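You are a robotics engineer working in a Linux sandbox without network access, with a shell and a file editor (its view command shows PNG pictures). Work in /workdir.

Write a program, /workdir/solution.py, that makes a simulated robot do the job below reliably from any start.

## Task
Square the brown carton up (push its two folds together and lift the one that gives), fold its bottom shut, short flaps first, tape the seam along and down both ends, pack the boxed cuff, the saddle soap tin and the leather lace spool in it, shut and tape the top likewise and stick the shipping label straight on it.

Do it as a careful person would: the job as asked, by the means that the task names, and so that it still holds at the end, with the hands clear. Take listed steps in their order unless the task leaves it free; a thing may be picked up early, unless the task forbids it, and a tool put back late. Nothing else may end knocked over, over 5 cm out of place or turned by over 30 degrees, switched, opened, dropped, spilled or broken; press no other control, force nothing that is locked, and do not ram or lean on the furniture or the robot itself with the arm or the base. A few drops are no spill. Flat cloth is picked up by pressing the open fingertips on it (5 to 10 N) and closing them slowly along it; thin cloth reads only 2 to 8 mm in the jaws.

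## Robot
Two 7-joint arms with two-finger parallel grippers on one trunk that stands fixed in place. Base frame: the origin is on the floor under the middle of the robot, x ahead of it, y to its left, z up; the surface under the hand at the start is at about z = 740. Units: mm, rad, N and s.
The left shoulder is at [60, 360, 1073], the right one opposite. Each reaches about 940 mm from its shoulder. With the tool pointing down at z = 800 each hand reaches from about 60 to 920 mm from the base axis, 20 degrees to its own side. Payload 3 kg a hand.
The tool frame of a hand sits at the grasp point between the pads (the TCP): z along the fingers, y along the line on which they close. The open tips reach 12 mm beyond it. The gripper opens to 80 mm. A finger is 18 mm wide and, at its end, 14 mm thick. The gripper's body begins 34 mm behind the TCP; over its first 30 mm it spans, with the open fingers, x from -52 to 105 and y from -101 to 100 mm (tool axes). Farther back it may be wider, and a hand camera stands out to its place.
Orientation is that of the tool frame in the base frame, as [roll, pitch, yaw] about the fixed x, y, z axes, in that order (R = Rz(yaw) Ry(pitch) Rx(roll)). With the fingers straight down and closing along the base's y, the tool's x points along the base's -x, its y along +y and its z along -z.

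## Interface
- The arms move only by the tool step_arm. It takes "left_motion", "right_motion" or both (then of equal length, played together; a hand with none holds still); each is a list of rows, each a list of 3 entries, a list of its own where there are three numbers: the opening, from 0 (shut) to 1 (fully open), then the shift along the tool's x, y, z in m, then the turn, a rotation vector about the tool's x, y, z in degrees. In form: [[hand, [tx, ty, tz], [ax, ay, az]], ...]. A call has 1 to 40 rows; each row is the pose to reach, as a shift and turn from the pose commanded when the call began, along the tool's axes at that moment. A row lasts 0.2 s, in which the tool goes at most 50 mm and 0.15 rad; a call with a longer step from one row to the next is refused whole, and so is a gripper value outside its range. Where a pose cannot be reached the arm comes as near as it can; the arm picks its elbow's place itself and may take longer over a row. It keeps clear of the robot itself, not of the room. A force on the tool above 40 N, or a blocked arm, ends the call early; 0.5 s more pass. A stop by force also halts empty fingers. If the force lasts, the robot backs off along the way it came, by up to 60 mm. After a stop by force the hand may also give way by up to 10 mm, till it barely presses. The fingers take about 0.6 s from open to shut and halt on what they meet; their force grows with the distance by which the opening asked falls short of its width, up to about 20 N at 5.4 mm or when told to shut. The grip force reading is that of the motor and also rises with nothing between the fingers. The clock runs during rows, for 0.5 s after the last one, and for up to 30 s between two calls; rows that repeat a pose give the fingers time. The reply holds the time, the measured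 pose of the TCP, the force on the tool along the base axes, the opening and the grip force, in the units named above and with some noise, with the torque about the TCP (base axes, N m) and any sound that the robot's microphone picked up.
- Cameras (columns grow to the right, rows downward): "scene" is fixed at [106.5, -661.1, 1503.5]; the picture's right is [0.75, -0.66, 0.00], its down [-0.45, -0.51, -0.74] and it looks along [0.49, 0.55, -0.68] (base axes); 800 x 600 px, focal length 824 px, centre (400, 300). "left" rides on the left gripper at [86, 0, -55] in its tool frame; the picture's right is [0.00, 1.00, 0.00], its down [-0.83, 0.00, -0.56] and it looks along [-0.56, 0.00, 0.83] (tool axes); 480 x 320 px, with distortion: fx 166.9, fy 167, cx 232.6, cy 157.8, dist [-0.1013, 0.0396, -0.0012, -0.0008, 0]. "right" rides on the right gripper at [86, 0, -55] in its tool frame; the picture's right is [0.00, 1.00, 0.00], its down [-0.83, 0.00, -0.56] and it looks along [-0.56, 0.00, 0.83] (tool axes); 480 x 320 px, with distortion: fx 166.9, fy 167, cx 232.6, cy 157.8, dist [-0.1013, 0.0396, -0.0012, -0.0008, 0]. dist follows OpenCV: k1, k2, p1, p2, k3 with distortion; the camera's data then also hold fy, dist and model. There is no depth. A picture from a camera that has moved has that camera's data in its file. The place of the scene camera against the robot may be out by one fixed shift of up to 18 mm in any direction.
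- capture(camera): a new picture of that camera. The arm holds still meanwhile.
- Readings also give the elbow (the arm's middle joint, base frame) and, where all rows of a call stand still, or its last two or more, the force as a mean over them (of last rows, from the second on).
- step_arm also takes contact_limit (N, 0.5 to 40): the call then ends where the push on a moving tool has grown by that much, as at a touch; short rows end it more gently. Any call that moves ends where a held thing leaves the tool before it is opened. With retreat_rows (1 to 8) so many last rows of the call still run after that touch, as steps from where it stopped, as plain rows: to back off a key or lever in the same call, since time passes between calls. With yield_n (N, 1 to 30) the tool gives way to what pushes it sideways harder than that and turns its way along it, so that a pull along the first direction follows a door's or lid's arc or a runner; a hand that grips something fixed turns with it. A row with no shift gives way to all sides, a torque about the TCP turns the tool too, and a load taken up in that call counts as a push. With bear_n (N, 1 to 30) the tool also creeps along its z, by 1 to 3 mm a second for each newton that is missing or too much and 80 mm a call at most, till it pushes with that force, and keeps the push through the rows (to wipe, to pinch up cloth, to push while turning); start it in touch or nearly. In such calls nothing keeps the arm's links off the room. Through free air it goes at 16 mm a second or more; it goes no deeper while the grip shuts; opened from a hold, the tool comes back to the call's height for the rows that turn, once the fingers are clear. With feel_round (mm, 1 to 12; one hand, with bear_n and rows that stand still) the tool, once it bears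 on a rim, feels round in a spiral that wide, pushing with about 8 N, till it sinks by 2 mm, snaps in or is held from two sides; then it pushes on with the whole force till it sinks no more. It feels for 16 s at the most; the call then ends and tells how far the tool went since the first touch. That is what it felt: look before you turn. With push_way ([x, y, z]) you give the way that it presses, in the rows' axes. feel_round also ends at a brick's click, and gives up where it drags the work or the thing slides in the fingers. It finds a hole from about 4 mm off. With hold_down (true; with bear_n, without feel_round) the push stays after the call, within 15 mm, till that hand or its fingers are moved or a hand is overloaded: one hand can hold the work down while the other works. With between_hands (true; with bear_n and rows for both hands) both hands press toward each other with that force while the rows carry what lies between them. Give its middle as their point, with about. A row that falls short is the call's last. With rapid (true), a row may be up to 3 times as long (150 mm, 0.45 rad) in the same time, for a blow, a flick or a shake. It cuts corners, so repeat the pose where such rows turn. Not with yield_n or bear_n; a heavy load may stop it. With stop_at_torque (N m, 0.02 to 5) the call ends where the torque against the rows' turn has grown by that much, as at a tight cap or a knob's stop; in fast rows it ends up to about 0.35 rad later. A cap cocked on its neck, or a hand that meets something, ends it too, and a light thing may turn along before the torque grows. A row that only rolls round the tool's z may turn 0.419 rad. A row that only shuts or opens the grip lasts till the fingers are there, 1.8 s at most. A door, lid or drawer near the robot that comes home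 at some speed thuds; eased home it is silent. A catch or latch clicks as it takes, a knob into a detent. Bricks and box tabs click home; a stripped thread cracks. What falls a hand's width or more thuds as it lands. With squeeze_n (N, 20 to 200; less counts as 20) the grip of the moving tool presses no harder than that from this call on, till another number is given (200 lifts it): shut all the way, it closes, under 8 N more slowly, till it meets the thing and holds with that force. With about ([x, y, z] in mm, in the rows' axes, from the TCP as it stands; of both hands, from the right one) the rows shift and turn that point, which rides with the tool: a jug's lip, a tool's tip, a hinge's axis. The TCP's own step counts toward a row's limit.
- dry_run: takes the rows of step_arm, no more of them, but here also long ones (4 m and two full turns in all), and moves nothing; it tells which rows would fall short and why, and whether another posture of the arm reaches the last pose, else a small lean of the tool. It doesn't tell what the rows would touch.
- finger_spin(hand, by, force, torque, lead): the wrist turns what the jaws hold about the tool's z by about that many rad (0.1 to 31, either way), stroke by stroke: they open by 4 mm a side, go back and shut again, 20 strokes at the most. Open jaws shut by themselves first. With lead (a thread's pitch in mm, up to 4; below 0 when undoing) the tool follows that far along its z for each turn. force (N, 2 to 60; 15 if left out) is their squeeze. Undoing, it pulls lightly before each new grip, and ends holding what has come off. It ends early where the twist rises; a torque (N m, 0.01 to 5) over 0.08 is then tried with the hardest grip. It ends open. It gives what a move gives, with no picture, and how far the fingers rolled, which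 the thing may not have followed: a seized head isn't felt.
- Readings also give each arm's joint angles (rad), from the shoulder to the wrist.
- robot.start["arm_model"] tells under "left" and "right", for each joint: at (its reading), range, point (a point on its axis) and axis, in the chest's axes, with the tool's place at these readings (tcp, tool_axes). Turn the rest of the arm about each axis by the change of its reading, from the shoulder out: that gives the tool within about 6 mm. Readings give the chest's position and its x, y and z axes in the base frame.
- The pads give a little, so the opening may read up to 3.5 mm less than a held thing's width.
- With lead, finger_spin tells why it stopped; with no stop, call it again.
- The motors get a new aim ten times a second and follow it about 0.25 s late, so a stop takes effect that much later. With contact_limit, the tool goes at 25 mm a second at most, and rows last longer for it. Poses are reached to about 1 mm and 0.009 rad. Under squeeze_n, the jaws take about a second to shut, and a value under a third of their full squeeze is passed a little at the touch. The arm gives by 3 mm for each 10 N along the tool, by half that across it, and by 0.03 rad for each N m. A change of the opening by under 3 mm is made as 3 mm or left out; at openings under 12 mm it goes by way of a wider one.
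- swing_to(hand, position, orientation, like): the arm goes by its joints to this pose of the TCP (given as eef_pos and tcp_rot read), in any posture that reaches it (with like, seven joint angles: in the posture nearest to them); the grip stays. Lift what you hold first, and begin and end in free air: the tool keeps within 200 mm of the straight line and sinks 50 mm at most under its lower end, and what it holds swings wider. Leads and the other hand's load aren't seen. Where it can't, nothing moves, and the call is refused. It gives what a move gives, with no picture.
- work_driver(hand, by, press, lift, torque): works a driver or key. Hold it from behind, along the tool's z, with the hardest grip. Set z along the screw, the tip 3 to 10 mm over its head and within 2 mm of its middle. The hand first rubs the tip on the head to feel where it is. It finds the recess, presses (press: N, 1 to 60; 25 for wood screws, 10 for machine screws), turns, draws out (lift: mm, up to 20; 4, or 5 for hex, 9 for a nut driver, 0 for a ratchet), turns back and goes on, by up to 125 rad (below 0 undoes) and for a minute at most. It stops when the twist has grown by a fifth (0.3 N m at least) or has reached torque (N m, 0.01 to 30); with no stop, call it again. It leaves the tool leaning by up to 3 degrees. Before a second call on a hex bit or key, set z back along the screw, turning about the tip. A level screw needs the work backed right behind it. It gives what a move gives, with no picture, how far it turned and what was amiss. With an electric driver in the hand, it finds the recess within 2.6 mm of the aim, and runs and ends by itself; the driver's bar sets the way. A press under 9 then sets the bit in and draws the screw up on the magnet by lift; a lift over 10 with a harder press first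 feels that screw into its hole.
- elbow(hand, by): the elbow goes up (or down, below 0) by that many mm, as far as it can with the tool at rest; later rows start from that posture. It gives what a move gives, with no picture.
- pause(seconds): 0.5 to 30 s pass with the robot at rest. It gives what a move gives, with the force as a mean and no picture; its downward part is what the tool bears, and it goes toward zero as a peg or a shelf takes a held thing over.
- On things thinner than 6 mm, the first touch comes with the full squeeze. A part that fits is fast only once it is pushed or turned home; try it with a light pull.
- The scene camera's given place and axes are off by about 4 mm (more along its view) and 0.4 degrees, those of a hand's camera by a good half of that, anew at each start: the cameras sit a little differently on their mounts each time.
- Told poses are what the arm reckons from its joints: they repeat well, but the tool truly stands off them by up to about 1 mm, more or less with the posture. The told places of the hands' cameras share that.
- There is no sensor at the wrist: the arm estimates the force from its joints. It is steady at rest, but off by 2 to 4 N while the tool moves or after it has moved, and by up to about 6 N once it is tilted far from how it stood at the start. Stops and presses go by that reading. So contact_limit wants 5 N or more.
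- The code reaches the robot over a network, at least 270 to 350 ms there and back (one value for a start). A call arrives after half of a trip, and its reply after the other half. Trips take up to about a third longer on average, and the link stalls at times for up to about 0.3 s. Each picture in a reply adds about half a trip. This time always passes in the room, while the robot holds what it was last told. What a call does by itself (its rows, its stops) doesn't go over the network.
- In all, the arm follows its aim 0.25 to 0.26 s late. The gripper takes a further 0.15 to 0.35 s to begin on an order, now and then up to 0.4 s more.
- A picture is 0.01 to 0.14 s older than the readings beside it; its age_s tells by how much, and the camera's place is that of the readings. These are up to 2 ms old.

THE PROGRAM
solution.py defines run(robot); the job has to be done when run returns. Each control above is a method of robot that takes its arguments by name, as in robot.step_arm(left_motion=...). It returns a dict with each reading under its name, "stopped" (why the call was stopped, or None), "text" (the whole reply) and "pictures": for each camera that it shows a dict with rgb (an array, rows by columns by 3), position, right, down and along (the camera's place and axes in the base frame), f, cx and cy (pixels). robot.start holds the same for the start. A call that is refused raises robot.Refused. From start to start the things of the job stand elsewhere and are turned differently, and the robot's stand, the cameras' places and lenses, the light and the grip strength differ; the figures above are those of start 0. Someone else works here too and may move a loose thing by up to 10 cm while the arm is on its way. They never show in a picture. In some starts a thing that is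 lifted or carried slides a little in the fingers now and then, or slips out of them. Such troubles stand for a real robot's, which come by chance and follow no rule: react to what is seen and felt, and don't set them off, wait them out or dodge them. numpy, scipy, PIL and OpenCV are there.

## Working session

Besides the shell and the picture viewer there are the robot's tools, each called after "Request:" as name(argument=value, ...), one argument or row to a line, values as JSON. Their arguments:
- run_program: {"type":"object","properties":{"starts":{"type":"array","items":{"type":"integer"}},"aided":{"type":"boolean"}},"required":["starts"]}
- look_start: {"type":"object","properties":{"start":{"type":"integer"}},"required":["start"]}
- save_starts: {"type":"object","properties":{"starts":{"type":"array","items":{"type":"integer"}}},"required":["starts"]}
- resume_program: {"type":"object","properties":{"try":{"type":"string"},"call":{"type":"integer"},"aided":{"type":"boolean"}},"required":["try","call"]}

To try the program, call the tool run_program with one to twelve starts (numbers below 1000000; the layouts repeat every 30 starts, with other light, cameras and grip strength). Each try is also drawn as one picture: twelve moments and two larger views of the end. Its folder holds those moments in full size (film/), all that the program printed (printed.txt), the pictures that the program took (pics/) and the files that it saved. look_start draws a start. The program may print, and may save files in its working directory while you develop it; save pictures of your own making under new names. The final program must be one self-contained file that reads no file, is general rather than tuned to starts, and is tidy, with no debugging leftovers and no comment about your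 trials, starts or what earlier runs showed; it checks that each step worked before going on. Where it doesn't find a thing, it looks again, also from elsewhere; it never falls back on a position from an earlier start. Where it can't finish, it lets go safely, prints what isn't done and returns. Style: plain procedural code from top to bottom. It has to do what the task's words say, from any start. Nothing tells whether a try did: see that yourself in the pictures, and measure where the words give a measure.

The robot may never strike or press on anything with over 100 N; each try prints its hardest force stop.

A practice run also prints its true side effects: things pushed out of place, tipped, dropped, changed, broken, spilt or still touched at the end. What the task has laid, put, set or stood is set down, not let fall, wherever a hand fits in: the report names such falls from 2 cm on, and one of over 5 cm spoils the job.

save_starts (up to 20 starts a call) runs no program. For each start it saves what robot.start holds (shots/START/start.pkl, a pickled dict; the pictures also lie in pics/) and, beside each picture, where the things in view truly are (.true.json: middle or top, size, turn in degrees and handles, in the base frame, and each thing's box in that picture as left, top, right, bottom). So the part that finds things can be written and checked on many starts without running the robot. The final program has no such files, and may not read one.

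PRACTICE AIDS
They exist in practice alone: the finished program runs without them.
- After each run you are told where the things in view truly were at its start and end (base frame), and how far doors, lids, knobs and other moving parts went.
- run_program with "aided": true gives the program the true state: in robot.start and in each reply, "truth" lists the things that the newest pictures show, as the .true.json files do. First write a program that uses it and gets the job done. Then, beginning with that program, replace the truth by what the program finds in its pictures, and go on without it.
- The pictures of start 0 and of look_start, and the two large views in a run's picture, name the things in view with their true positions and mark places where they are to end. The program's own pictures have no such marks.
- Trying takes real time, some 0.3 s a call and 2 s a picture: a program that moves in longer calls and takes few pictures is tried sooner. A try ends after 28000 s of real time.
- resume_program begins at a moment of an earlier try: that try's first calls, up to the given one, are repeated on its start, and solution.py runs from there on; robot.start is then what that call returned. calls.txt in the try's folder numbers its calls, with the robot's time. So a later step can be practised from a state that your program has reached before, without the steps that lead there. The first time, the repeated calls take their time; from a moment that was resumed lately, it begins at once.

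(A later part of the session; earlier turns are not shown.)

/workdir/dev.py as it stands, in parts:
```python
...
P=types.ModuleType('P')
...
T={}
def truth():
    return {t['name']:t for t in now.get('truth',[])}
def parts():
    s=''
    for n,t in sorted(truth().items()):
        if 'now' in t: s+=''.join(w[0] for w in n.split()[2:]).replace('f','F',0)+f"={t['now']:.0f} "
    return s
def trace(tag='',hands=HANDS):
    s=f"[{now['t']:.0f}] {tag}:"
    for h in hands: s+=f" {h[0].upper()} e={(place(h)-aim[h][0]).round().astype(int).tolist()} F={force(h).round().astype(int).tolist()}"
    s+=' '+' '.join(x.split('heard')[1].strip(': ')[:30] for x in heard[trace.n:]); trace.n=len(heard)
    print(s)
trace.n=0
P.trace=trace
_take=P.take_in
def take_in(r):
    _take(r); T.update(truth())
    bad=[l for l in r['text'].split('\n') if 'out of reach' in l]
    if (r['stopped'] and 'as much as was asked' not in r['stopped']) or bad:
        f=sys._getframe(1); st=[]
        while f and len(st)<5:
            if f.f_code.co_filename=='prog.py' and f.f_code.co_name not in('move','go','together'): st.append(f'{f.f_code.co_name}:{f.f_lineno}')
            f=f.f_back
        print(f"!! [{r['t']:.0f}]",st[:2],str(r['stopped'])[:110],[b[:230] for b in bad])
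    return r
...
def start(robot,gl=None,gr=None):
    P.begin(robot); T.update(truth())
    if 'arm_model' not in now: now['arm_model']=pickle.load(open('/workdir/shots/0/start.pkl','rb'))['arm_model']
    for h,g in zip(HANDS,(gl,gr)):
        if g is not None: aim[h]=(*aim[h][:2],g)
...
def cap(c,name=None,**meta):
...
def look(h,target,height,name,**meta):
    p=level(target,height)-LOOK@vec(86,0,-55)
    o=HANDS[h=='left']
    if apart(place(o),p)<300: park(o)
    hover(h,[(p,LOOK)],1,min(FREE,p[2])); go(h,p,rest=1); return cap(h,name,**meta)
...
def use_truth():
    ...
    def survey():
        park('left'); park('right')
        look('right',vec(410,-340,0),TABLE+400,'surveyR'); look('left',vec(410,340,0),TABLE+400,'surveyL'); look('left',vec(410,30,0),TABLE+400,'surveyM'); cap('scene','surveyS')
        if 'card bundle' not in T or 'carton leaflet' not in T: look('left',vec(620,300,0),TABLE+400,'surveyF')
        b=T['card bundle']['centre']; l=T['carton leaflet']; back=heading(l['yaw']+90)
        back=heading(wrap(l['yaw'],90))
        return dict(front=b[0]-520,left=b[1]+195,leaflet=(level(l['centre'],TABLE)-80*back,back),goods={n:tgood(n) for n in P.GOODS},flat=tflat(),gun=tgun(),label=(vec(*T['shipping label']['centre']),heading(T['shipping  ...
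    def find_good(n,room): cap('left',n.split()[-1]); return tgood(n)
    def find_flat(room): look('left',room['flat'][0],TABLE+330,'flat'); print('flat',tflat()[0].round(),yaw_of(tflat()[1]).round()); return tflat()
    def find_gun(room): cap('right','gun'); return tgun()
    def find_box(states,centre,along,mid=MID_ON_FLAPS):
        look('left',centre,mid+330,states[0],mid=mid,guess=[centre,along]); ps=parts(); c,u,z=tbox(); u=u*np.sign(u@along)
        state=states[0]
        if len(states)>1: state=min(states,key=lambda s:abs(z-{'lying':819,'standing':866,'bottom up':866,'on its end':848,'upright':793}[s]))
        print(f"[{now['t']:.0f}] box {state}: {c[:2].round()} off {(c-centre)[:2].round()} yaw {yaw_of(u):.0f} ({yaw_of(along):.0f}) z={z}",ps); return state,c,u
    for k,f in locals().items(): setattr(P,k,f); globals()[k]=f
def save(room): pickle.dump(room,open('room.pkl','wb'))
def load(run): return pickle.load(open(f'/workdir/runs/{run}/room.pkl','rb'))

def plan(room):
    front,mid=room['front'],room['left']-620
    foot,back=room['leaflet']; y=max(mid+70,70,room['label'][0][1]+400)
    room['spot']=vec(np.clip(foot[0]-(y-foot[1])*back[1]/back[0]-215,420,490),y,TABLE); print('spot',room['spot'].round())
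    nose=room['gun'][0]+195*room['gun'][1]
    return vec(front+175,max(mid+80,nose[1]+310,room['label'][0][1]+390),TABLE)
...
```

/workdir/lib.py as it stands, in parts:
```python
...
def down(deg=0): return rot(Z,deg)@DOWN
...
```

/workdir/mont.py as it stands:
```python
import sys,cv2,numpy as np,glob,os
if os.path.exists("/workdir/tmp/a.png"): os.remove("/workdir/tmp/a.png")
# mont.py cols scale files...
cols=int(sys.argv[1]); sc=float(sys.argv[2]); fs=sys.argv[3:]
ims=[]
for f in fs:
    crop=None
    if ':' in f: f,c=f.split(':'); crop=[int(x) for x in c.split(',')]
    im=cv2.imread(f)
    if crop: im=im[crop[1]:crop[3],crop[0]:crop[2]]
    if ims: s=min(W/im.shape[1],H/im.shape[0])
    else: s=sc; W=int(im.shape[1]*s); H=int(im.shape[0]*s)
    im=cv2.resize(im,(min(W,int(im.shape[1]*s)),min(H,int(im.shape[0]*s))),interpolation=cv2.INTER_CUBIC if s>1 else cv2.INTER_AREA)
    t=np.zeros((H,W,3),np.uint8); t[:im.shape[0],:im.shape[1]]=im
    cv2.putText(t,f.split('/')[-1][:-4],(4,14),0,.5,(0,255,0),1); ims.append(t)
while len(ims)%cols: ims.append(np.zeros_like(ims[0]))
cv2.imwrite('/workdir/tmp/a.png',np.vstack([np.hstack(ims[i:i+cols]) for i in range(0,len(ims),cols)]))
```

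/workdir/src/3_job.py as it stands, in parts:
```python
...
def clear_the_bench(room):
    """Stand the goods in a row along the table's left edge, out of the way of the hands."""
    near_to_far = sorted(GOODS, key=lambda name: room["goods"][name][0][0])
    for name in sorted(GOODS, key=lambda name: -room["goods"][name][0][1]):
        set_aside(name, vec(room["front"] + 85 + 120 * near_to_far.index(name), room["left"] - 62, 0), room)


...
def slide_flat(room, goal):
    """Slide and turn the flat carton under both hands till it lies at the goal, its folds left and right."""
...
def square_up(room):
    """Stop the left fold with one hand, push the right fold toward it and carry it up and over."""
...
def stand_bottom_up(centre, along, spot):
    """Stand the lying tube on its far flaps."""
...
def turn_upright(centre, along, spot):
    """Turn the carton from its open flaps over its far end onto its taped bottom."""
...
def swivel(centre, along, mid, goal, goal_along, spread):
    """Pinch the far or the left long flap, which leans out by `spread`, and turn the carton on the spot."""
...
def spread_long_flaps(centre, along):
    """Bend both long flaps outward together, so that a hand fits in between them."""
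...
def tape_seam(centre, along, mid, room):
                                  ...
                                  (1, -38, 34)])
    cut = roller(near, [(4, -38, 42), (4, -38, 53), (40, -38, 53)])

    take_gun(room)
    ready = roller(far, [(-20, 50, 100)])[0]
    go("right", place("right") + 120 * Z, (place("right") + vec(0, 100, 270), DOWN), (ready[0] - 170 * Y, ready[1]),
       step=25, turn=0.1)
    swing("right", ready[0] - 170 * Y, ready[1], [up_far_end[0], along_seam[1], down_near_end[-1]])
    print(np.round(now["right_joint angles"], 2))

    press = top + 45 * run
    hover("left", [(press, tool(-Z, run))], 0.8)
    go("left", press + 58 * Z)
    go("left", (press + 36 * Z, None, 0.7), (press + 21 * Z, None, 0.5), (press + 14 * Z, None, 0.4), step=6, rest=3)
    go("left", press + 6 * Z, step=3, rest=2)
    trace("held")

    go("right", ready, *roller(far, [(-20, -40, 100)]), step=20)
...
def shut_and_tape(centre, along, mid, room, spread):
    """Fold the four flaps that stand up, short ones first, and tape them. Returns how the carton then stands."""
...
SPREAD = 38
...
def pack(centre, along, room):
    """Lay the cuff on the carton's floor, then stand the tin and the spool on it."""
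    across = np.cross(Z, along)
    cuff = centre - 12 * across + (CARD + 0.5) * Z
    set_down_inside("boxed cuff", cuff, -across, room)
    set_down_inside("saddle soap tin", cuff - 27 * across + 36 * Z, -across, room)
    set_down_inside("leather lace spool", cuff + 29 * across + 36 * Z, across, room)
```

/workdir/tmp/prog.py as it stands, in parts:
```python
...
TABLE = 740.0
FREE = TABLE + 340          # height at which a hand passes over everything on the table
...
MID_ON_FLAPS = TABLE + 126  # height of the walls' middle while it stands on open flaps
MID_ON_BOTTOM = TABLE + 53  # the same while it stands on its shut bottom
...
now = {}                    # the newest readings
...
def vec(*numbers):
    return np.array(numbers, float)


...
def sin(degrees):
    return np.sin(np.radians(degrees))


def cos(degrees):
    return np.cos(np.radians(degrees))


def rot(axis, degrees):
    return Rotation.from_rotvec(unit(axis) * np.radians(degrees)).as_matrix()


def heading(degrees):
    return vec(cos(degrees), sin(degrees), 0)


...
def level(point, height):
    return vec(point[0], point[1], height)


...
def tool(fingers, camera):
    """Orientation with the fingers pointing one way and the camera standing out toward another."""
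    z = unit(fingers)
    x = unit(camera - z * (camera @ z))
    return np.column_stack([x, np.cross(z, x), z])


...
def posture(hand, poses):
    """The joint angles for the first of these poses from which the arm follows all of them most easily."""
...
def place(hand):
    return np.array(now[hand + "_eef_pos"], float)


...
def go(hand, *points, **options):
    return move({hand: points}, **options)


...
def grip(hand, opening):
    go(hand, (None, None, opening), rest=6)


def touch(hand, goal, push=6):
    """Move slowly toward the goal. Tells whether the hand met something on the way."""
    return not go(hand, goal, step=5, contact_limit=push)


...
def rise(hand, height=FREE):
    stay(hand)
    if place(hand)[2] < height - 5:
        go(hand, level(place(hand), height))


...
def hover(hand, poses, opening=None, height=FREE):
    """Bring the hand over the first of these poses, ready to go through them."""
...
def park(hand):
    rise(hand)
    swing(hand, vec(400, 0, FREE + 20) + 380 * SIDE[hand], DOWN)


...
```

```bash
cd /workdir; cat >> src/3_job.py <<'E'


# ---------------------------------------------------------------- the label

LABEL_LONG, LABEL_TOP, TAB = 114.0, TABLE + 75, 28.5


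def tab_pose(fold, along, roll):
    """The right hand holding the label's end tab, which is bent steeply up from the fold."""
    slope = along * cos(70) - Z * sin(70)
    return fold - 22 * slope, tool(slope, np.cross(along, Z)) @ rot(Y, roll)


def peel_label(room):
    """Lift the overhanging end of the label with one finger, pinch it and peel the label off the feeder."""
    middle, along = room["label"] = find_label(room)
    fold = level(middle - (LABEL_LONG / 2 - TAB) * along, LABEL_TOP)

    def ease(roll):
        p, R = tab_pose(fold, along, roll)
        cost, q = posture("right", [(p, R), (p - 30 * along + 130 * Z, R)])
        return cost + max(0, 0.4 - abs(q[5])) + abs(roll) / 300

    roll = min((-30, -15, 0, 15, 30), key=ease)
    p, R = tab_pose(fold, along, roll)
    print("roll", roll)
    front = p - 30 * along - 10.5 * Z
    hover("right", [(front, R), (p, R)], 0.5, TABLE + 230)
    go("right", front + 40 * Z, front, step=20)
    go("right", p - 3 * along - 10.5 * Z, p, step=4, rest=1)
    trace("lifted")
    cap("right", "lifted")
    grip("right", 0)
    trace("shut")
    cap("right", "shut")
    go("right", p + vec(0, 0, 8), p - 8 * along + 28 * Z, p - 25 * along + 70 * Z, p - 30 * along + 130 * Z, step=5)
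    trace("peeled")
    cap("right", "peeled")
    return roll


def stick_label(centre, along, room):
    """Lay the label along the right half of the carton's top, far end first, and press it down."""
    roll = peel_label(room)
    left = np.cross(Z, along)
    top = level(centre, MID_ON_BOTTOM + 52)
    middle = top - 35 * left
    far_end = middle + LABEL_LONG / 2 * along

    def laying(angle, lift=0):
        return tab_pose(far_end + (LABEL_LONG - TAB - 1) * (Z * sin(angle) - along * cos(angle)) + lift * Z, along, roll)

    steady = top + 50 * along + 62 * left + 7 * Z
    hover("left", [(steady, tool(-left - 1.2 * Z, left))], 0.8)
    go("left", steady + 30 * Z)
    go("left", steady, step=6, rest=2)
    hover("right", [laying(74, 60), laying(74), laying(0)], height=FREE - 40)
    go("right", laying(74, 20), step=15, rest=3)
    cap("right", "over"); print(label_now())
    go("right", *[laying(angle) for angle in (74, 64, 54, 44, 34, 24, 14, 3)], step=6, rest=2)
    trace("laid"); cap("right", "laid"); print(label_now())
    grip("right", 0.3)
    trace("open"); cap("right", "open"); print(label_now())
    go("right", place("right") - 30 * along + 4 * Z, step=4)
    trace("out"); cap("right", "out"); print(label_now())
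    go("right", place("right") - 20 * along + 70 * Z, step=10)
    trace("up"); cap("right", "up"); print(label_now())
    go("left", steady + 70 * Z + 30 * left, steady + 150 * Z + 150 * left)
    R = tool(-Z, -along)
    hover("right", [(middle + 60 * Z, R)], 0.4, TABLE + 190)
    for offset in (43, 14, -14, -43):
        go("right", middle + offset * along + 22 * Z)
        touch("right", middle + offset * along + 6 * Z, 8)
        trace("press")
        go("right", middle + offset * along + 22 * Z)
    rise("right")
E
cat >> dev.py <<'E'
def label_now():
    t=truth().get('shipping label'); return t and [t[k] for k in('centre','yaw','tilt','foot_top_z')]
P.label_now=label_now; P.cap=cap
def find_label(room):
    look('right',room['label'][0],TABLE+260,'label'); return vec(*T['shipping label']['centre']),heading(T['shipping label']['yaw']+90)
P.find_label=find_label
E
cat > solution.py <<'E'
import sys; sys.path.insert(0,'/workdir')
import dev; from dev import *
def run(robot):
    start(robot,1,.65); use_truth(); room=load('052_start26'); save(room); room['flat']=None
    c,u=vec(490,71,740),heading(-0.6); room['label']=(vec(610,-365,815),X)
    stick_label(c,u,room)
    _,c,u=P.find_box(('shut',),c,u,MID_ON_BOTTOM); print(label_now())
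E
```

```text
(no output)
```

Request:
resume_program(
  try="063_start26",
  call=432,
  aided=true,
)

```text
start 26: the program ran to its end; ended at 1172 s after 53 calls; force stops 0; side effects: none; picture: runs/064_start26/film.png
truly, at the start (base frame, mm): brown carton middle [500.0, 95.0, 742.0], turned -90.0 degrees; boxed cuff middle [588.0, 428.0, 758.0], turned -116.0 degrees; brown carton inside top [455.0, 95.0, 818.0], turned -90.0 degrees; saddle soap tin middle [660.0, 239.0, 753.0], turned -30.0 degrees; leather lace spool middle [465.0, 386.0, 758.0], turned 152.0 degrees; shipping label middle [610.0, -365.0, 815.0], turned -90.0 degrees; brown carton back wall middle [500.0, -55.0, 751.0], turned to 178.0 degrees (shut 90.0, open 0.0); brown carton back bottom flap middle [411.0, -55.0, 751.0], turned to 0.0 degrees (shut 90.0, open 0.0); brown carton back top flap middle [589.0, -55.0, 751.0], turned to 0.0 degrees (shut 90.0, open 0.0); red tape gun middle [440.0, -381.0, 769.0], turned 90.0 degrees; brown carton front bottom flap middle [411.0, 95.0, 742.0], turned to 0.0 degrees (shut 90.0, open 0.0); brown carton front top flap middle [589.0, 95.0, 742.0], turned to 0.0 degrees (shut 90.0, open 0.0); brown carton left wall middle [500.0, 125.0, 748.0], turned to 2.0 degrees (shut 90.0, open 0.0); label feeder middle [636.0, -365.0, 777.0], turned -90.0 degrees; brown carton left bottom flap middle [415.0, 125.0, 748.0], turned to 0.0 degrees (shut 90.0, open 0.0); brown carton left top flap middle [585.0, 125.0, 748.0], turned to 0.0 degrees (shut 90.0, open 0.0)
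truly, at the end (base frame, mm): brown carton middle [487.0, 150.0, 792.0], turned 0.0 degrees; shipping label middle [489.0, 36.0, 845.0], turned -91.0 degrees; brown carton right top flap middle [559.0, 72.0, 837.0], turned to 93.2 degrees (shut 90.0, open 0.0); brown carton back top flap middle [493.0, 35.0, 843.0], turned to 90.1 degrees (shut 90.0, open 0.0); brown carton front top flap middle [487.0, 112.0, 843.0], turned to 90.3 degrees (shut 90.0, open 0.0); brown carton left top flap middle [421.0, 75.0, 838.0], turned to 91.6 degrees (shut 90.0, open 0.0); brown carton right wall middle [597.0, 73.0, 792.0], turned to 87.5 degrees (shut 90.0, open 0.0); brown carton back wall middle [493.0, -3.0, 792.0], turned to 92.5 degrees (shut 90.0, open 0.0); brown carton left wall middle [383.0, 74.0, 792.0], turned to 87.5 degrees (shut 90.0, open 0.0); red tape gun middle [441.0, -385.0, 769.0], turned 90.0 degrees; carton leaflet middle [869.0, -15.0, 873.0], turned -90.0 degrees; label feeder middle [636.0, -365.0, 777.0], turned -90.0 degrees
truly, parts that move: brown carton back wall turns from 90 (shut) to 0 (open) degrees: 178 at the start, 92.5 to 178 on the way, 92.5 at the end; brown carton back bottom flap turns from 90 (shut) to 0 (open) degrees: 0 at the start, 0 to 90 on the way, 90 at the end; brown carton back top flap turns from 90 (shut) to 0 (open) degrees: 0 at the start, 0 to 90.4 on the way, 90.1 at the end; brown carton front bottom flap turns from 90 (shut) to 0 (open) degrees: 0 at the start, 0 to 0 on the way, 0 at the end; brown carton front top flap turns from 90 (shut) to 0 (open) degrees: 0 at the start, 0 to 90.4 on the way, 90.3 at the end; brown carton left wall turns from 90 (shut) to 0 (open) degrees: 2 at the start, 2 to 87.5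 on the way, 87.5 at the end; brown carton left bottom flap turns from 90 (shut) to 0 (open) degrees: 0 at the start, 0 to 95.4 on the way, 95.3 at the end; brown carton left top flap turns from 90 (shut) to 0 (open) degrees: 0 at the start, 0 to 91.7 on the way, 91.6 at the end
roll -30
[1086] lifted: L e=[0, 0, -1] F=[-1, -1, -1] R e=[0, 0, -1] F=[-3, 3, 0] 
[1090] shut: L e=[-1, 0, 0] F=[-1, 0, -1] R e=[5, 0, 12] F=[3, 6, 25] 
[1097] peeled: L e=[0, 0, -1] F=[0, 0, -1] R e=[0, 1, 0] F=[-1, 4, 1] 
[[532.0, 34.0, 913.0], -91.0, 75, [857.0, 968.0]]
[1122] laid: L e=[1, -1, 7] F=[-3, -1, 14] R e=[2, -1, 8] F=[-1, 0, 17] 
[[501.0, 34.0, 862.0], -91.0, 0, [844.0, 881.0]]
[1126] open: L e=[1, -1, 7] F=[-3, -1, 14] R e=[2, -1, 8] F=[-1, 2, 1] 
[[496.0, 34.0, 859.0], -91.0, 0, [844.0, 874.0]]
[1129] out: L e=[1, -1, 7] F=[-3, -1, 14] R e=[0, 0, 0] F=[-1, 4, 2] 
[[489.0, 34.0, 845.0], -91.0, 0, [844.0, 845.0]]
[1132] up: L e=[1, -1, 7] F=[-3, 0, 15] R e=[0, -1, 0] F=[-1, 2, 0] 
[[489.0, 34.0, 845.0], -91.0, 0, [845.0, 845.0]]
[1145] press: L e=[0, 0, -1] F=[0, 0, -5] R e=[0, 0, 0] F=[0, 2, 1] 
[1149] press: L e=[0, 0, 0] F=[0, 0, -4] R e=[0, 0, 0] F=[-1, 3, 1] 
[1153] press: L e=[0, 0, 0] F=[0, 0, -4] R e=[0, 0, 0] F=[-1, 0, 1] 
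[1157] press: L e=[0, 0, 0] F=[1, 0, -4] R e=[0, 0, 0] F=[0, 2, 1] 
[1172] box shut: [490.  74.] off [0. 2.] yaw -0 (-1) z=792.0 btf=90 bw=92 ftf=90 ltf=92 lw=88 rbf=96 rtf=93 rw=88 
[[489.0, 36.0, 845.0], -91.0, 0, [845.0, 845.0]]
```

```bash
cd /workdir; python mont.py 4 0.75 runs/064_start26/v*.png
```

```text
(no output)
```

View /workdir/tmp/a.png

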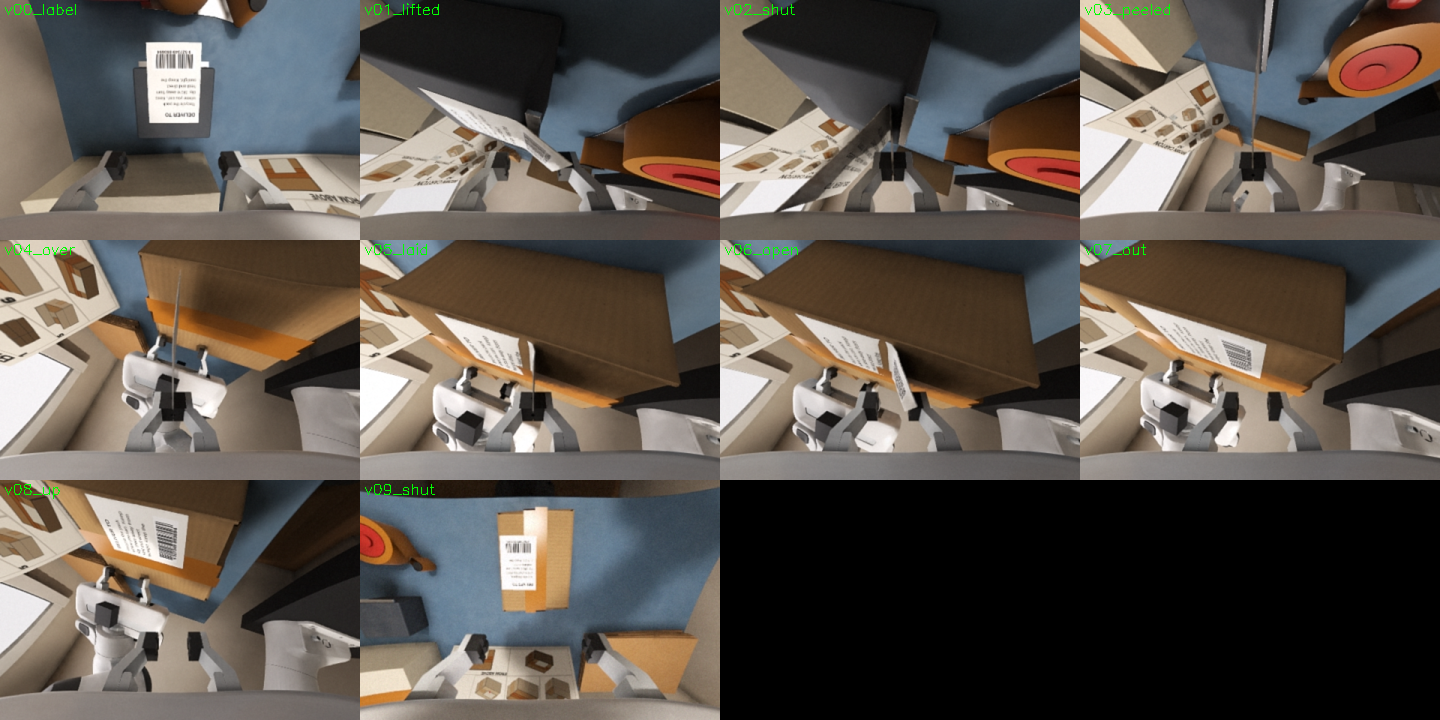

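```bash
cd /workdir; python - <<'E'
s=open('src/3_job.py').read()
a=s.index('def tab_pose(')
s=s[:a]+'''def tab_pose(fold, along, roll, bend=70, jaws=0):
    """The right hand with the edge of the label's end tab, bent up from the fold, on its lower pad."""
    slope, normal = along * cos(70) - Z * sin(70), along * sin(70) + Z * cos(70)
    edge = fold + TAB * (Z * sin(bend) - along * cos(bend))
    return edge + jaws / 2 * normal + 2 * slope, tool(slope, np.cross(along, Z)) @ rot(Y, roll), jaws / 80


def peel_label(room):
    """Lift the overhanging end of the label with one finger, pinch it and peel the label off the feeder."""
    middle, along = room["label"] = find_label(room)
    fold = level(middle - (LABEL_LONG / 2 - TAB) * along, LABEL_TOP)

    def strain(roll):
        p, R, _ = tab_pose(fold, along, roll)
        cost, q = posture("right", [(p, R), (p - 30 * along + 130 * Z, R)])
        return cost + max(0, 0.4 - abs(q[5])) + abs(roll) / 300

    roll = min((-30, -15, 0, 15, 30), key=strain)
    lifting = [tab_pose(fold, along, roll, bend, jaws) for bend, jaws in
               ((0, 60), (15, 60), (30, 60), (45, 60), (55, 48), (62, 36), (66, 24), (68, 12), (70, 0))]
    p, R, opening = lifting[0]
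    hover("right", [(p - 12 * along, R), lifting[-1]], opening, TABLE + 230)
    go("right", p - 12 * along + 40 * Z, p - 12 * along, step=20)
    go("right", p + along, *lifting[1:], step=3, rest=6)
    trace(f"label pinched roll {roll}")
    p = lifting[-1][0]
    go("right", p + 8 * Z, p - 8 * along + 28 * Z, p - 25 * along + 70 * Z, p - 30 * along + 130 * Z, step=5)
    cap("right", "peeled")
    return roll


def stick_label(centre, along, room):
    """Lay the label along the right half of the carton's top, far end first, and press it down."""
    roll = peel_label(room)
    left = np.cross(Z, along)
    middle = level(centre - 34 * left, MID_ON_BOTTOM + 52)

    def laying(angle, lift=0):
        fold = middle + LABEL_LONG / 2 * along + (LABEL_LONG - TAB - 1) * (Z * sin(angle) - along * cos(angle))
        return tab_pose(fold + lift * Z, along, roll)

    steady = middle + 50 * along + 96 * left + 8 * Z
    hover("left", [(steady, tool(-left - 1.2 * Z, left))], 0.8)
    go("left", steady + 30 * Z)
    go("left", steady, step=6, rest=2)
    hover("right", [laying(75, 60), laying(75), laying(0)], height=FREE - 40)
    go("right", laying(75, 20), step=15, rest=3)
    cap("right", "over"); log(label_now())
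    go("right", *[laying(angle) for angle in (75, 64, 54, 44, 34, 24, 14, 3)], step=6, rest=2)
    trace("laid")
    grip("right", 0.3)
    go("right", place("right") - 34 * along + 4 * Z, step=4)
    go("right", place("right") - 20 * along + 70 * Z, step=10)
    go("left", steady + 70 * Z + 30 * left, steady + 150 * Z + 150 * left)
    hover("right", [(middle + 60 * Z, tool(-Z, -along))], 0.4, TABLE + 190)
    for offset in (43, 14, -14, -43):
        go("right", middle + offset * along + 20 * Z)
        touch("right", middle + offset * along + 2 * Z, 8)
        trace("press")
        go("right", middle + offset * along + 20 * Z)
    rise("right")
'''
s=s.replace('''    print(np.round(now["right_joint angles"], 2))\n''','''    cap("right", "gun held")\n''')
open('src/3_job.py','w').write(s)
s=open('dev.py').read()
s=s.replace("    print(s)\ntrace.n=0","    log(s)\ntrace.n=0")
s=s.replace("T={}\n","T={}\ndef log(*a): print(*a,file=open('log.txt','a'))\nP.log=log\n")
s=s.replace("print('flat',","log('flat',").replace('''print(f"[{now['t']:.0f}] box''','''log(f"[{now['t']:.0f}] box''').replace("print('spot'","log('spot'")
s=s.replace('''        print(f"!! [''','''        log('!!',st[:2]); print(f"!! [''').replace("[b[:230] for b in bad]","[b[:150] for b in bad]")
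s=s.replace('''look('left',centre,mid+330,states[0],mid=mid,guess=[centre,along]); ps=parts()''','''look('left',centre,mid+330,states[0],mid=mid,guess=[centre,along]); go('left',place('left')+90*Z,rest=1); cap('left',states[0]+' high',mid=mid,guess=[centre,along]); ps=parts()''')
s+='''
def whole(robot):
    start(robot); use_truth(); room=P.survey(); goal=plan(room); save(room)
    clear_the_bench(room); log('cleared',now['t']); slide_flat(room,goal); c,u=square_up(room)
    c,u=stand_bottom_up(c,u,room['spot']); c,u=shut_and_tape(c,u,MID_ON_FLAPS,room,0); save(room)
    c,u=turn_upright(c,u,room['spot']); spread_long_flaps(c,u); room['flat']=None; park('right')
    _,c,u=P.find_box(('spread',),c,u,MID_ON_BOTTOM); pack(c,u,room)
    _,c,u=P.find_box(('packed',),c,u,MID_ON_BOTTOM); log([(n,T[n]['centre'],T[n].get('tilt')) for n in P.GOODS])
    c,u=swivel(c,u,MID_ON_BOTTOM,room['spot'],Y,SPREAD); _,c,u=P.find_box(('packed',),c,u,MID_ON_BOTTOM)
    c,u=shut_and_tape(c,u,MID_ON_BOTTOM,room,SPREAD); save(room); u=u*np.sign(u[0])
    stick_label(c,u,room); _,c,u=P.find_box(('labelled',),c,u,MID_ON_BOTTOM); log(label_now()); park('right'); park('left')
'''
open('dev.py','w').write(s)
E
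cat > solution.py <<'E'
import sys; sys.path.insert(0,'/workdir')
import dev
def run(robot): dev.whole(robot)
E
```

```text
(no output)
```

Request:
run_program(
  starts=[1,5,12,21],
  aided=true,
)

```text
start 1: the program crashed; ended at 420 s after 206 calls; force stops 0; side effects: none; picture: runs/065_start1/film.png
truly, at the start (base frame, mm): brown carton middle [463.0, 122.0, 742.0], turned -115.0 degrees; boxed cuff middle [368.0, 339.0, 758.0], turned 144.0 degrees; brown carton inside top [423.0, 141.0, 818.0], turned -115.0 degrees; saddle soap tin middle [610.0, 279.0, 753.0], turned -47.0 degrees; leather lace spool middle [496.0, 427.0, 758.0], turned 37.0 degrees; shipping label middle [515.0, -341.0, 815.0], turned -81.0 degrees; brown carton back top flap middle [479.0, -52.0, 751.0], turned to 0.0 degrees (shut 90.0, open 0.0); brown carton front top flap middle [544.0, 84.0, 742.0], turned to 0.0 degrees (shut 90.0, open 0.0); brown carton left top flap middle [553.0, 112.0, 748.0], turned to 0.0 degrees (shut 90.0, open 0.0); brown carton back wall middle [399.0, -14.0, 751.0], turned to 178.0 degrees (shut 90.0, open 0.0); brown carton left wall middle [476.0, 149.0, 748.0], turned to 2.0 degrees (shut 90.0, open 0.0); carton leaflet middle [835.0, 0.0, 873.0], turned -87.0 degrees; brown carton back bottom flap middle [319.0, 25.0, 751.0], turned to 0.0 degrees (shut 90.0, open 0.0); card bundle middle [790.0, 475.0, 761.0], turned -90.0 degrees; brown carton front bottom flap middle [383.0, 160.0, 742.0], turned to 0.0 degrees (shut 90.0, open 0.0); brown carton left bottom flap middle [400.0, 185.0, 748.0], turned to 0.0 degrees (shut 90.0, open 0.0)
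truly, at the end (base frame, mm): brown carton middle [485.0, 43.0, 866.0], turned 0.0 degrees; boxed cuff middle [354.0, 609.0, 758.0], turned 180.0 degrees; brown carton inside top [485.0, 120.0, 911.0], turned 0.0 degrees; saddle soap tin middle [594.0, 608.0, 753.0], turned -46.0 degrees; leather lace spool middle [476.0, 610.0, 758.0], turned 37.0 degrees; shipping label middle [515.0, -341.0, 815.0], turned -81.0 degrees; red tape gun middle [380.0, -329.0, 769.0], turned 93.0 degrees; label feeder middle [541.0, -337.0, 777.0], turned -81.0 degrees; brown carton back bottom flap middle [491.0, 169.0, 943.0], turned to 46.4 degrees (shut 90.0, open 0.0); brown carton front bottom flap middle [485.0, 70.0, 944.0], turned to 45.3 degrees (shut 90.0, open 0.0); brown carton right bottom flap middle [557.0, 122.0, 912.0], turned to 91.7 degrees (shut 90.0, open 0.0); brown carton left bottom flap middle [419.0, 118.0, 911.0], turned to 93.6 degrees (shut 90.0, open 0.0); brown carton back wall middle [491.0, 197.0, 866.0], turned to 92.6 degrees (shut 90.0, open 0.0); brown carton left wall middle [381.0, 120.0, 866.0], turned to 87.4 degrees (shut 90.0, open 0.0); taped parcel middle [820.0, -390.0, 800.0], turned -87.0 degrees; brown carton front top flap middle [485.0, 44.0, 778.0], turned to 0.6 degrees (shut 90.0, open 0.0)
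truly, parts that move: brown carton back top flap turns from 90 (shut) to 0 (open) degrees: 0 at the start, 0 to 0.5 on the way, 0.5 at the end; brown carton front top flap turns from 90 (shut) to 0 (open) degrees: 0 at the start, 0 to 0.7 on the way, 0.6 at the end; brown carton left top flap turns from 90 (shut) to 0 (open) degrees: 0 at the start, 0 to 0 on the way, -0 at the end; brown carton back wall turns from 90 (shut) to 0 (open) degrees: 178 at the start, 45 to 178 on the way, 92.6 at the end; brown carton left wall turns from 90 (shut) to 0 (open) degrees: 2 at the start, 2 to 135 on the way, 87.4 at the end; brown carton back bottom flap turns from 90 (shut) to 0 (open) degrees: 0 at the start, 0 to 80.4 on the way, 46.4 at the end; brown carton front bottom flap turns from 90 (shut) to 0 (open) degrees: 0 at the start, 0 to 78.7 on the way, 45.3 at the end; brown carton left bottom flap turns from 90 (shut) to 0 (open) degrees: 0 at the start, 0 to 154 on the way, 93.6 at the end
Traceback (most recent call last):
  File "solution.py", line 3, in run
    def run(robot): dev.whole(robot)
                    ~~~~~~~~~^^^^^^^
  File "/workdir/dev.py", line 121, in whole
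    c,u=stand_bottom_up(c,u,room['spot']); c,u=shut_and_tape(c,u,MID_ON_FLAPS,room,0); save(room)
                                               ~~~~~~~~~~~~~^^^^^^^^^^^^^^^^^^^^^^^^^
  File "prog.py", line 743, in shut_and_tape
    tape_seam(centre, along, mid, room)
    ~~~~~~~~~^^^^^^^^^^^^^^^^^^^^^^^^^^
  File "prog.py", line 695, in tape_seam
    take_gun(room)
    ~~~~~~~~^^^^^^
  File "prog.py", line 663, in take_gun
    raise Unfinished("the tape gun could not be picked up")
P.Unfinished: the tape gun could not be picked up

start 5: the program ran to its end; ended at 1165 s after 516 calls; force stops 0; side effects: order label is still touched; picture: runs/065_start5/film.png
truly, at the start (base frame, mm): brown carton middle [450.0, 69.0, 742.0], turned 23.0 degrees; boxed cuff middle [395.0, 384.0, 758.0], turned -131.0 degrees; brown carton inside top [467.0, 28.0, 818.0], turned 23.0 degrees; saddle soap tin middle [579.0, 485.0, 753.0], turned -127.0 degrees; leather lace spool middle [552.0, 375.0, 758.0], turned -158.0 degrees; shipping label middle [643.0, -320.0, 815.0], turned -124.0 degrees; brown carton back top flap middle [552.0, 210.0, 751.0], turned to 0.0 degrees (shut 90.0, open 0.0); brown carton left bottom flap middle [456.0, -21.0, 748.0], turned to 0.0 degrees (shut 90.0, open 0.0); brown carton front bottom flap middle [485.0, -13.0, 742.0], turned to 0.0 degrees (shut 90.0, open 0.0); brown carton left wall middle [422.0, 57.0, 748.0], turned to 2.0 degrees (shut 90.0, open 0.0); brown carton front top flap middle [415.0, 150.0, 742.0], turned to 0.0 degrees (shut 90.0, open 0.0); brown carton back bottom flap middle [623.0, 47.0, 751.0], turned to 0.0 degrees (shut 90.0, open 0.0); brown carton back wall middle [587.0, 128.0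, 751.0], turned to 178.0 degrees (shut 90.0, open 0.0); brown carton left top flap middle [388.0, 135.0, 748.0], turned to 0.0 degrees (shut 90.0, open 0.0); red tape gun middle [466.0, -352.0, 769.0], turned 83.0 degrees; label feeder middle [664.0, -334.0, 777.0], turned -124.0 degrees
truly, at the end (base frame, mm): brown carton middle [497.0, 49.0, 792.0], turned -179.0 degrees; shipping label middle [410.0, -409.0, 1075.0], turned -164.0 degrees; red tape gun middle [467.0, -350.0, 769.0], turned 83.0 degrees; brown carton back top flap middle [489.0, 164.0, 843.0], turned to 90.2 degrees (shut 90.0, open 0.0); brown carton back wall middle [488.0, 202.0, 792.0], turned to 92.5 degrees (shut 90.0, open 0.0); brown carton right top flap middle [424.0, 125.0, 838.0], turned to 92.0 degrees (shut 90.0, open 0.0); brown carton left top flap middle [561.0, 125.0, 839.0], turned to 89.9 degrees (shut 90.0, open 0.0); brown carton right wall middle [386.0, 123.0, 792.0], turned to 87.5 degrees (shut 90.0, open 0.0); brown carton front top flap middle [497.0, 87.0, 843.0], turned to 90.2 degrees (shut 90.0, open 0.0); label feeder middle [664.0, -334.0, 777.0], turned -124.0 degrees
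truly, parts that move: brown carton back top flap turns from 90 (shut) to 0 (open) degrees: 0 at the start, -66.4 to 90.3 on the way, 90.2 at the end; brown carton left bottom flap turns from 90 (shut) to 0 (open) degrees: 0 at the start, 0 to 153.7 on the way, 90.1 at the end; brown carton front bottom flap turns from 90 (shut) to 0 (open) degrees: 0 at the start, 0 to 90.4 on the way, 90 at the end; brown carton left wall turns from 90 (shut) to 0 (open) degrees: 2 at the start, 2 to 135 on the way, 87.5 at the end; brown carton front top flap turns from 90 (shut) to 0 (open) degrees: 0 at the start, -67 to 90.3 on the way, 90.2 at the end; brown carton back bottom flap turns from 90 (shut) to 0 (open) degrees: 0 at the start, -0.3 to 90.4 on the way, 90 at the end; brown carton back wall turns from 90 (shut) to 0 (open) degrees: 178 at the start, 45 to 178 on the way, 92.5 at the end; brown carton left top flap turns from 90 (shut) to 0 (open) degrees: 0 at the start, -0.7 to 148.3 on the way, 89.9 at the end

start 12: the program crashed; ended at 437 s after 201 calls; force stops 1, the hardest at 40 N; side effects: none; picture: runs/065_start12/film.png
truly, at the start (base frame, mm): brown carton middle [381.0, 202.0, 742.0], turned -97.0 degrees; boxed cuff middle [598.0, 256.0, 758.0], turned -72.0 degrees; brown carton inside top [337.0, 207.0, 818.0], turned -97.0 degrees; saddle soap tin middle [469.0, 357.0, 753.0], turned -92.0 degrees; leather lace spool middle [321.0, 435.0, 758.0], turned 46.0 degrees; shipping label middle [455.0, -283.0, 815.0], turned -88.0 degrees; brown carton back top flap middle [452.0, 43.0, 751.0], turned to 0.0 degrees (shut 90.0, open 0.0); brown carton front top flap middle [469.0, 192.0, 742.0], turned to 0.0 degrees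 (shut 90.0, open 0.0); brown carton back wall middle [364.0, 53.0, 751.0], turned to 178.0 degrees (shut 90.0, open 0.0); brown carton left top flap middle [469.0, 222.0, 748.0], turned to 0.0 degrees (shut 90.0, open 0.0); carton leaflet middle [760.0, 79.0, 873.0], turned -89.0 degrees; brown carton left wall middle [384.0, 232.0, 748.0], turned to 2.0 degrees (shut 90.0, open 0.0); brown carton back bottom flap middle [276.0, 63.0, 751.0], turned to 0.0 degrees (shut 90.0, open 0.0); brown carton front bottom flap middle [293.0, 212.0, 742.0], turned to 0.0 degrees (shut 90.0, open 0.0); brown carton left bottom flap middle [300.0, 241.0, 748.0], turned to 0.0 degrees (shut 90.0, open 0.0); card bundle middle [740.0, 525.0, 761.0], turned -90.0 degrees
truly, at the end (base frame, mm): brown carton middle [458.0, 94.0, 866.0], turned 0.0 degrees; boxed cuff middle [544.0, 655.0, 758.0], turned 0.0 degrees; brown carton inside top [458.0, 170.0, 911.0], turned 0.0 degrees; saddle soap tin middle [425.0, 657.0, 753.0], turned -77.0 degrees; leather lace spool middle [306.0, 659.0, 758.0], turned 47.0 degrees; shipping label middle [455.0, -283.0, 815.0], turned -88.0 degrees; red tape gun middle [315.0, -325.0, 769.0], turned 96.0 degrees; label feeder middle [481.0, -283.0, 777.0], turned -88.0 degrees; brown carton front bottom flap middle [458.0, 120.0, 944.0], turned to 44.4 degrees (shut 90.0, open 0.0); brown carton back bottom flap middle [464.0, 219.0, 943.0], turned to 47.6 degrees (shut 90.0, open 0.0); brown carton right bottom flap middle [530.0, 172.0, 912.0], turned to 92.4 degrees (shut 90.0, open 0.0); brown carton left bottom flap middle [392.0, 169.0, 911.0], turned to 93.4 degrees (shut 90.0, open 0.0); brown carton right wall middle [568.0, 171.0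, 866.0], turned to 87.4 degrees (shut 90.0, open 0.0); brown carton left wall middle [354.0, 171.0, 866.0], turned to 87.4 degrees (shut 90.0, open 0.0); brown carton right top flap middle [568.0, 170.0, 782.0], turned to 0.0 degrees (shut 90.0, open 0.0); brown carton back top flap middle [464.0, 247.0, 778.0], turned to 0.6 degrees (shut 90.0, open 0.0)
truly, parts that move: brown carton back top flap turns from 90 (shut) to 0 (open) degrees: 0 at the start, 0 to 0.6 on the way, 0.6 at the end; brown carton front top flap turns from 90 (shut) to 0 (open) degrees: 0 at the start, 0 to 0.5 on the way, 0.5 at the end; brown carton back wall turns from 90 (shut) to 0 (open) degrees: 178 at the start, 45 to 178 on the way, 92.6 at the end; brown carton left top flap turns from 90 (shut) to 0 (open) degrees: 0 at the start, 0 to 0 on the way, -0 at the end; brown carton left wall turns from 90 (shut) to 0 (open) degrees: 2 at the start, 2 to 135 on the way, 87.4 at the end; brown carton back bottom flap turns from 90 (shut) to 0 (open) degrees: 0 at the start, -0.1 to 82.2 on the way, 47.6 at the end; brown carton front bottom flap turns from 90 (shut) to 0 (open) degrees: 0 at the start, 0 to 77.2 on the way, 44.4 at the end; brown carton left bottom flap turns from 90 (shut) to 0 (open) degrees: 0 at the start, 0 to 153.7 on the way, 93.4 at the end
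d (forearm on something outside); the commanded pose is now t []
!! [418] ['rise:247', 'hover:265'] stopped in row 2 (right hand): the arm was blocked; the commanded pose is now the measured one []
!! [423] ['take_gun:651', 'tape_seam:695'] stopped in row 3 (right hand): the arm was blocked (forearm on something outside); the commanded pose is now t []
!! [425] ['take_gun:656', 'tape_seam:695'] stopped in row 2 (right hand): the arm was blocked (forearm on something outside); the commanded pose is now t ["right hand out of reach, approached as far as the arm can: row 2 (row 2: the arm would meet the robot's body; short by 29.0 mm and 0.0 rad)"]
!! [427] ['take_gun:662', 'tape_seam:695'] stopped in row 1 (right hand): the arm was blocked (forearm on something outside); the commanded pose is now t []
!! [429] ['rise:247', 'hover:265'] stopped in row 2 (right hand): the arm was blocked (forearm on something outside); the commanded pose is now t []
!! [434] ['take_gun:651', 'tape_seam:695'] stopped in row 3 (right hand): the arm was blocked (forearm on something outside); the commanded pose is now t []
!! [436] ['take_gun:656', 'tape_seam:695'] stopped in row 2 (right hand): the arm was blocked (forearm on something outside); the commanded pose is now t ["right hand out of reach, approached as far as the arm can: row 1 (row 1: the arm would meet the robot's body; short by 4.0 mm and 0.0 rad)"]
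!! [437] ['take_gun:662', 'tape_seam:695'] stopped in row 1 (right hand): the arm was blocked; the commanded pose is now the measured one []
Traceback (most recent call last):
  File "solution.py", line 3, in run
    def run(robot): dev.whole(robot)
                    ~~~~~~~~~^^^^^^^
  File "/workdir/dev.py", line 121, in whole
    c,u=stand_bottom_up(c,u,room['spot']); c,u=shut_and_tape(c,u,MID_ON_FLAPS,room,0); save(room)
                                               ~~~~~~~~~~~~~^^^^^^^^^^^^^^^^^^^^^^^^^
  File "prog.py", line 743, in shut_and_tape
    tape_seam(centre, along, mid, room)
    ~~~~~~~~~^^^^^^^^^^^^^^^^^^^^^^^^^^
  File "prog.py", line 695, in tape_seam
    take_gun(room)
    ~~~~~~~~^^^^^^
  File "prog.py", line 663, in take_gun
    raise Unfinished("the tape gun could not be picked up")
P.Unfinished: the tape gun could not be picked up

start 21: the program ran to its end; ended at 1206 s after 540 calls; force stops 0; side effects: order label is still touched; picture: runs/065_start21/film.png
truly, at the start (base frame, mm): boxed cuff middle [391.0, 284.0, 758.0], turned -90.0 degrees; brown carton inside top [514.0, 176.0, 818.0], turned -136.0 degrees; saddle soap tin middle [500.0, 396.0, 753.0], turned 49.0 degrees; leather lace spool middle [600.0, 338.0, 758.0], turned -174.0 degrees; shipping label middle [637.0, -308.0, 815.0], turned -75.0 degrees; brown carton back top flap middle [498.0, -24.0, 751.0], turned to 0.0 degrees (shut 90.0, open 0.0); brown carton back wall middle [437.0, 41.0, 751.0], turned to 178.0 degrees (shut 90.0, open 0.0); brown carton back bottom flap middle [375.0, 105.0, 751.0], turned to 0.0 degrees (shut 90.0, open 0.0); brown carton right bottom flap middle [356.0, 82.0, 744.0], turned to -0.0 degrees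 (shut 90.0, open 0.0); brown carton front top flap middle [606.0, 80.0, 742.0], turned to 0.0 degrees (shut 90.0, open 0.0); brown carton left top flap middle [625.0, 103.0, 748.0], turned to 0.0 degrees (shut 90.0, open 0.0); brown carton left bottom flap middle [508.0, 226.0, 748.0], turned to 0.0 degrees (shut 90.0, open 0.0); brown carton left wall middle [567.0, 165.0, 748.0], turned to 2.0 degrees (shut 90.0, open 0.0); red tape gun middle [456.0, -368.0, 769.0], turned 71.0 degrees; brown carton front bottom flap middle [484.0, 208.0, 742.0], turned to 0.0 degrees (shut 90.0, open 0.0); label feeder middle [662.0, -302.0, 777.0], turned -75.0 degrees
truly, at the end (base frame, mm): brown carton middle [497.0, 45.0, 792.0], turned -179.0 degrees; shipping label middle [393.0, -414.0, 1071.0], turned 174.0 degrees; red tape gun middle [460.0, -370.0, 769.0], turned 71.0 degrees; brown carton back top flap middle [489.0, 160.0, 843.0], turned to 90.3 degrees (shut 90.0, open 0.0); brown carton back wall middle [488.0, 199.0, 792.0], turned to 92.5 degrees (shut 90.0, open 0.0); brown carton right top flap middle [424.0, 122.0, 837.0], turned to 93.0 degrees (shut 90.0, open 0.0); brown carton left top flap middle [561.0, 122.0, 839.0], turned to 90.7 degrees (shut 90.0, open 0.0); brown carton right wall middle [386.0, 120.0, 792.0], turned to 87.5 degrees (shut 90.0, open 0.0); brown carton front top flap middle [496.0, 83.0, 843.0], turned to 90.2 degrees (shut 90.0, open 0.0); label feeder middle [662.0, -301.0, 777.0], turned -75.0 degrees; brown carton left wall middle [599.0, 124.0, 792.0], turned to 87.5 degrees (shut 90.0, open 0.0)
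truly, parts that move: brown carton back top flap turns from 90 (shut) to 0 (open) degrees: 0 at the start, -67.5 to 90.4 on the way, 90.3 at the end; brown carton back wall turns from 90 (shut) to 0 (open) degrees: 178 at the start, 45 to 178 on the way, 92.5 at the end; brown carton back bottom flap turns from 90 (shut) to 0 (open) degrees: 0 at the start, 0 to 90.4 on the way, 90 at the end; brown carton right bottom flap turns from 90 (shut) to 0 (open) degrees: -0 at the start, -0 to 151.6 on the way, 89.7 at the end; brown carton front top flap turns from 90 (shut) to 0 (open) degrees: 0 at the start, -67 to 90.4 on the way, 90.2 at the end; brown carton left top flap turns from 90 (shut) to 0 (open) degrees: 0 at the start, -0.4 to 149.7 on the way, 90.7 at the end; brown carton left bottom flap turns from 90 (shut) to 0 (open) degrees: 0 at the start, 0 to 153.6 on the way, 90.2 at the end; brown carton left wall turns from 90 (shut) to 0 (open) degrees: 2 at the start, 2 to 135 on the way, 87.5 at the end
```

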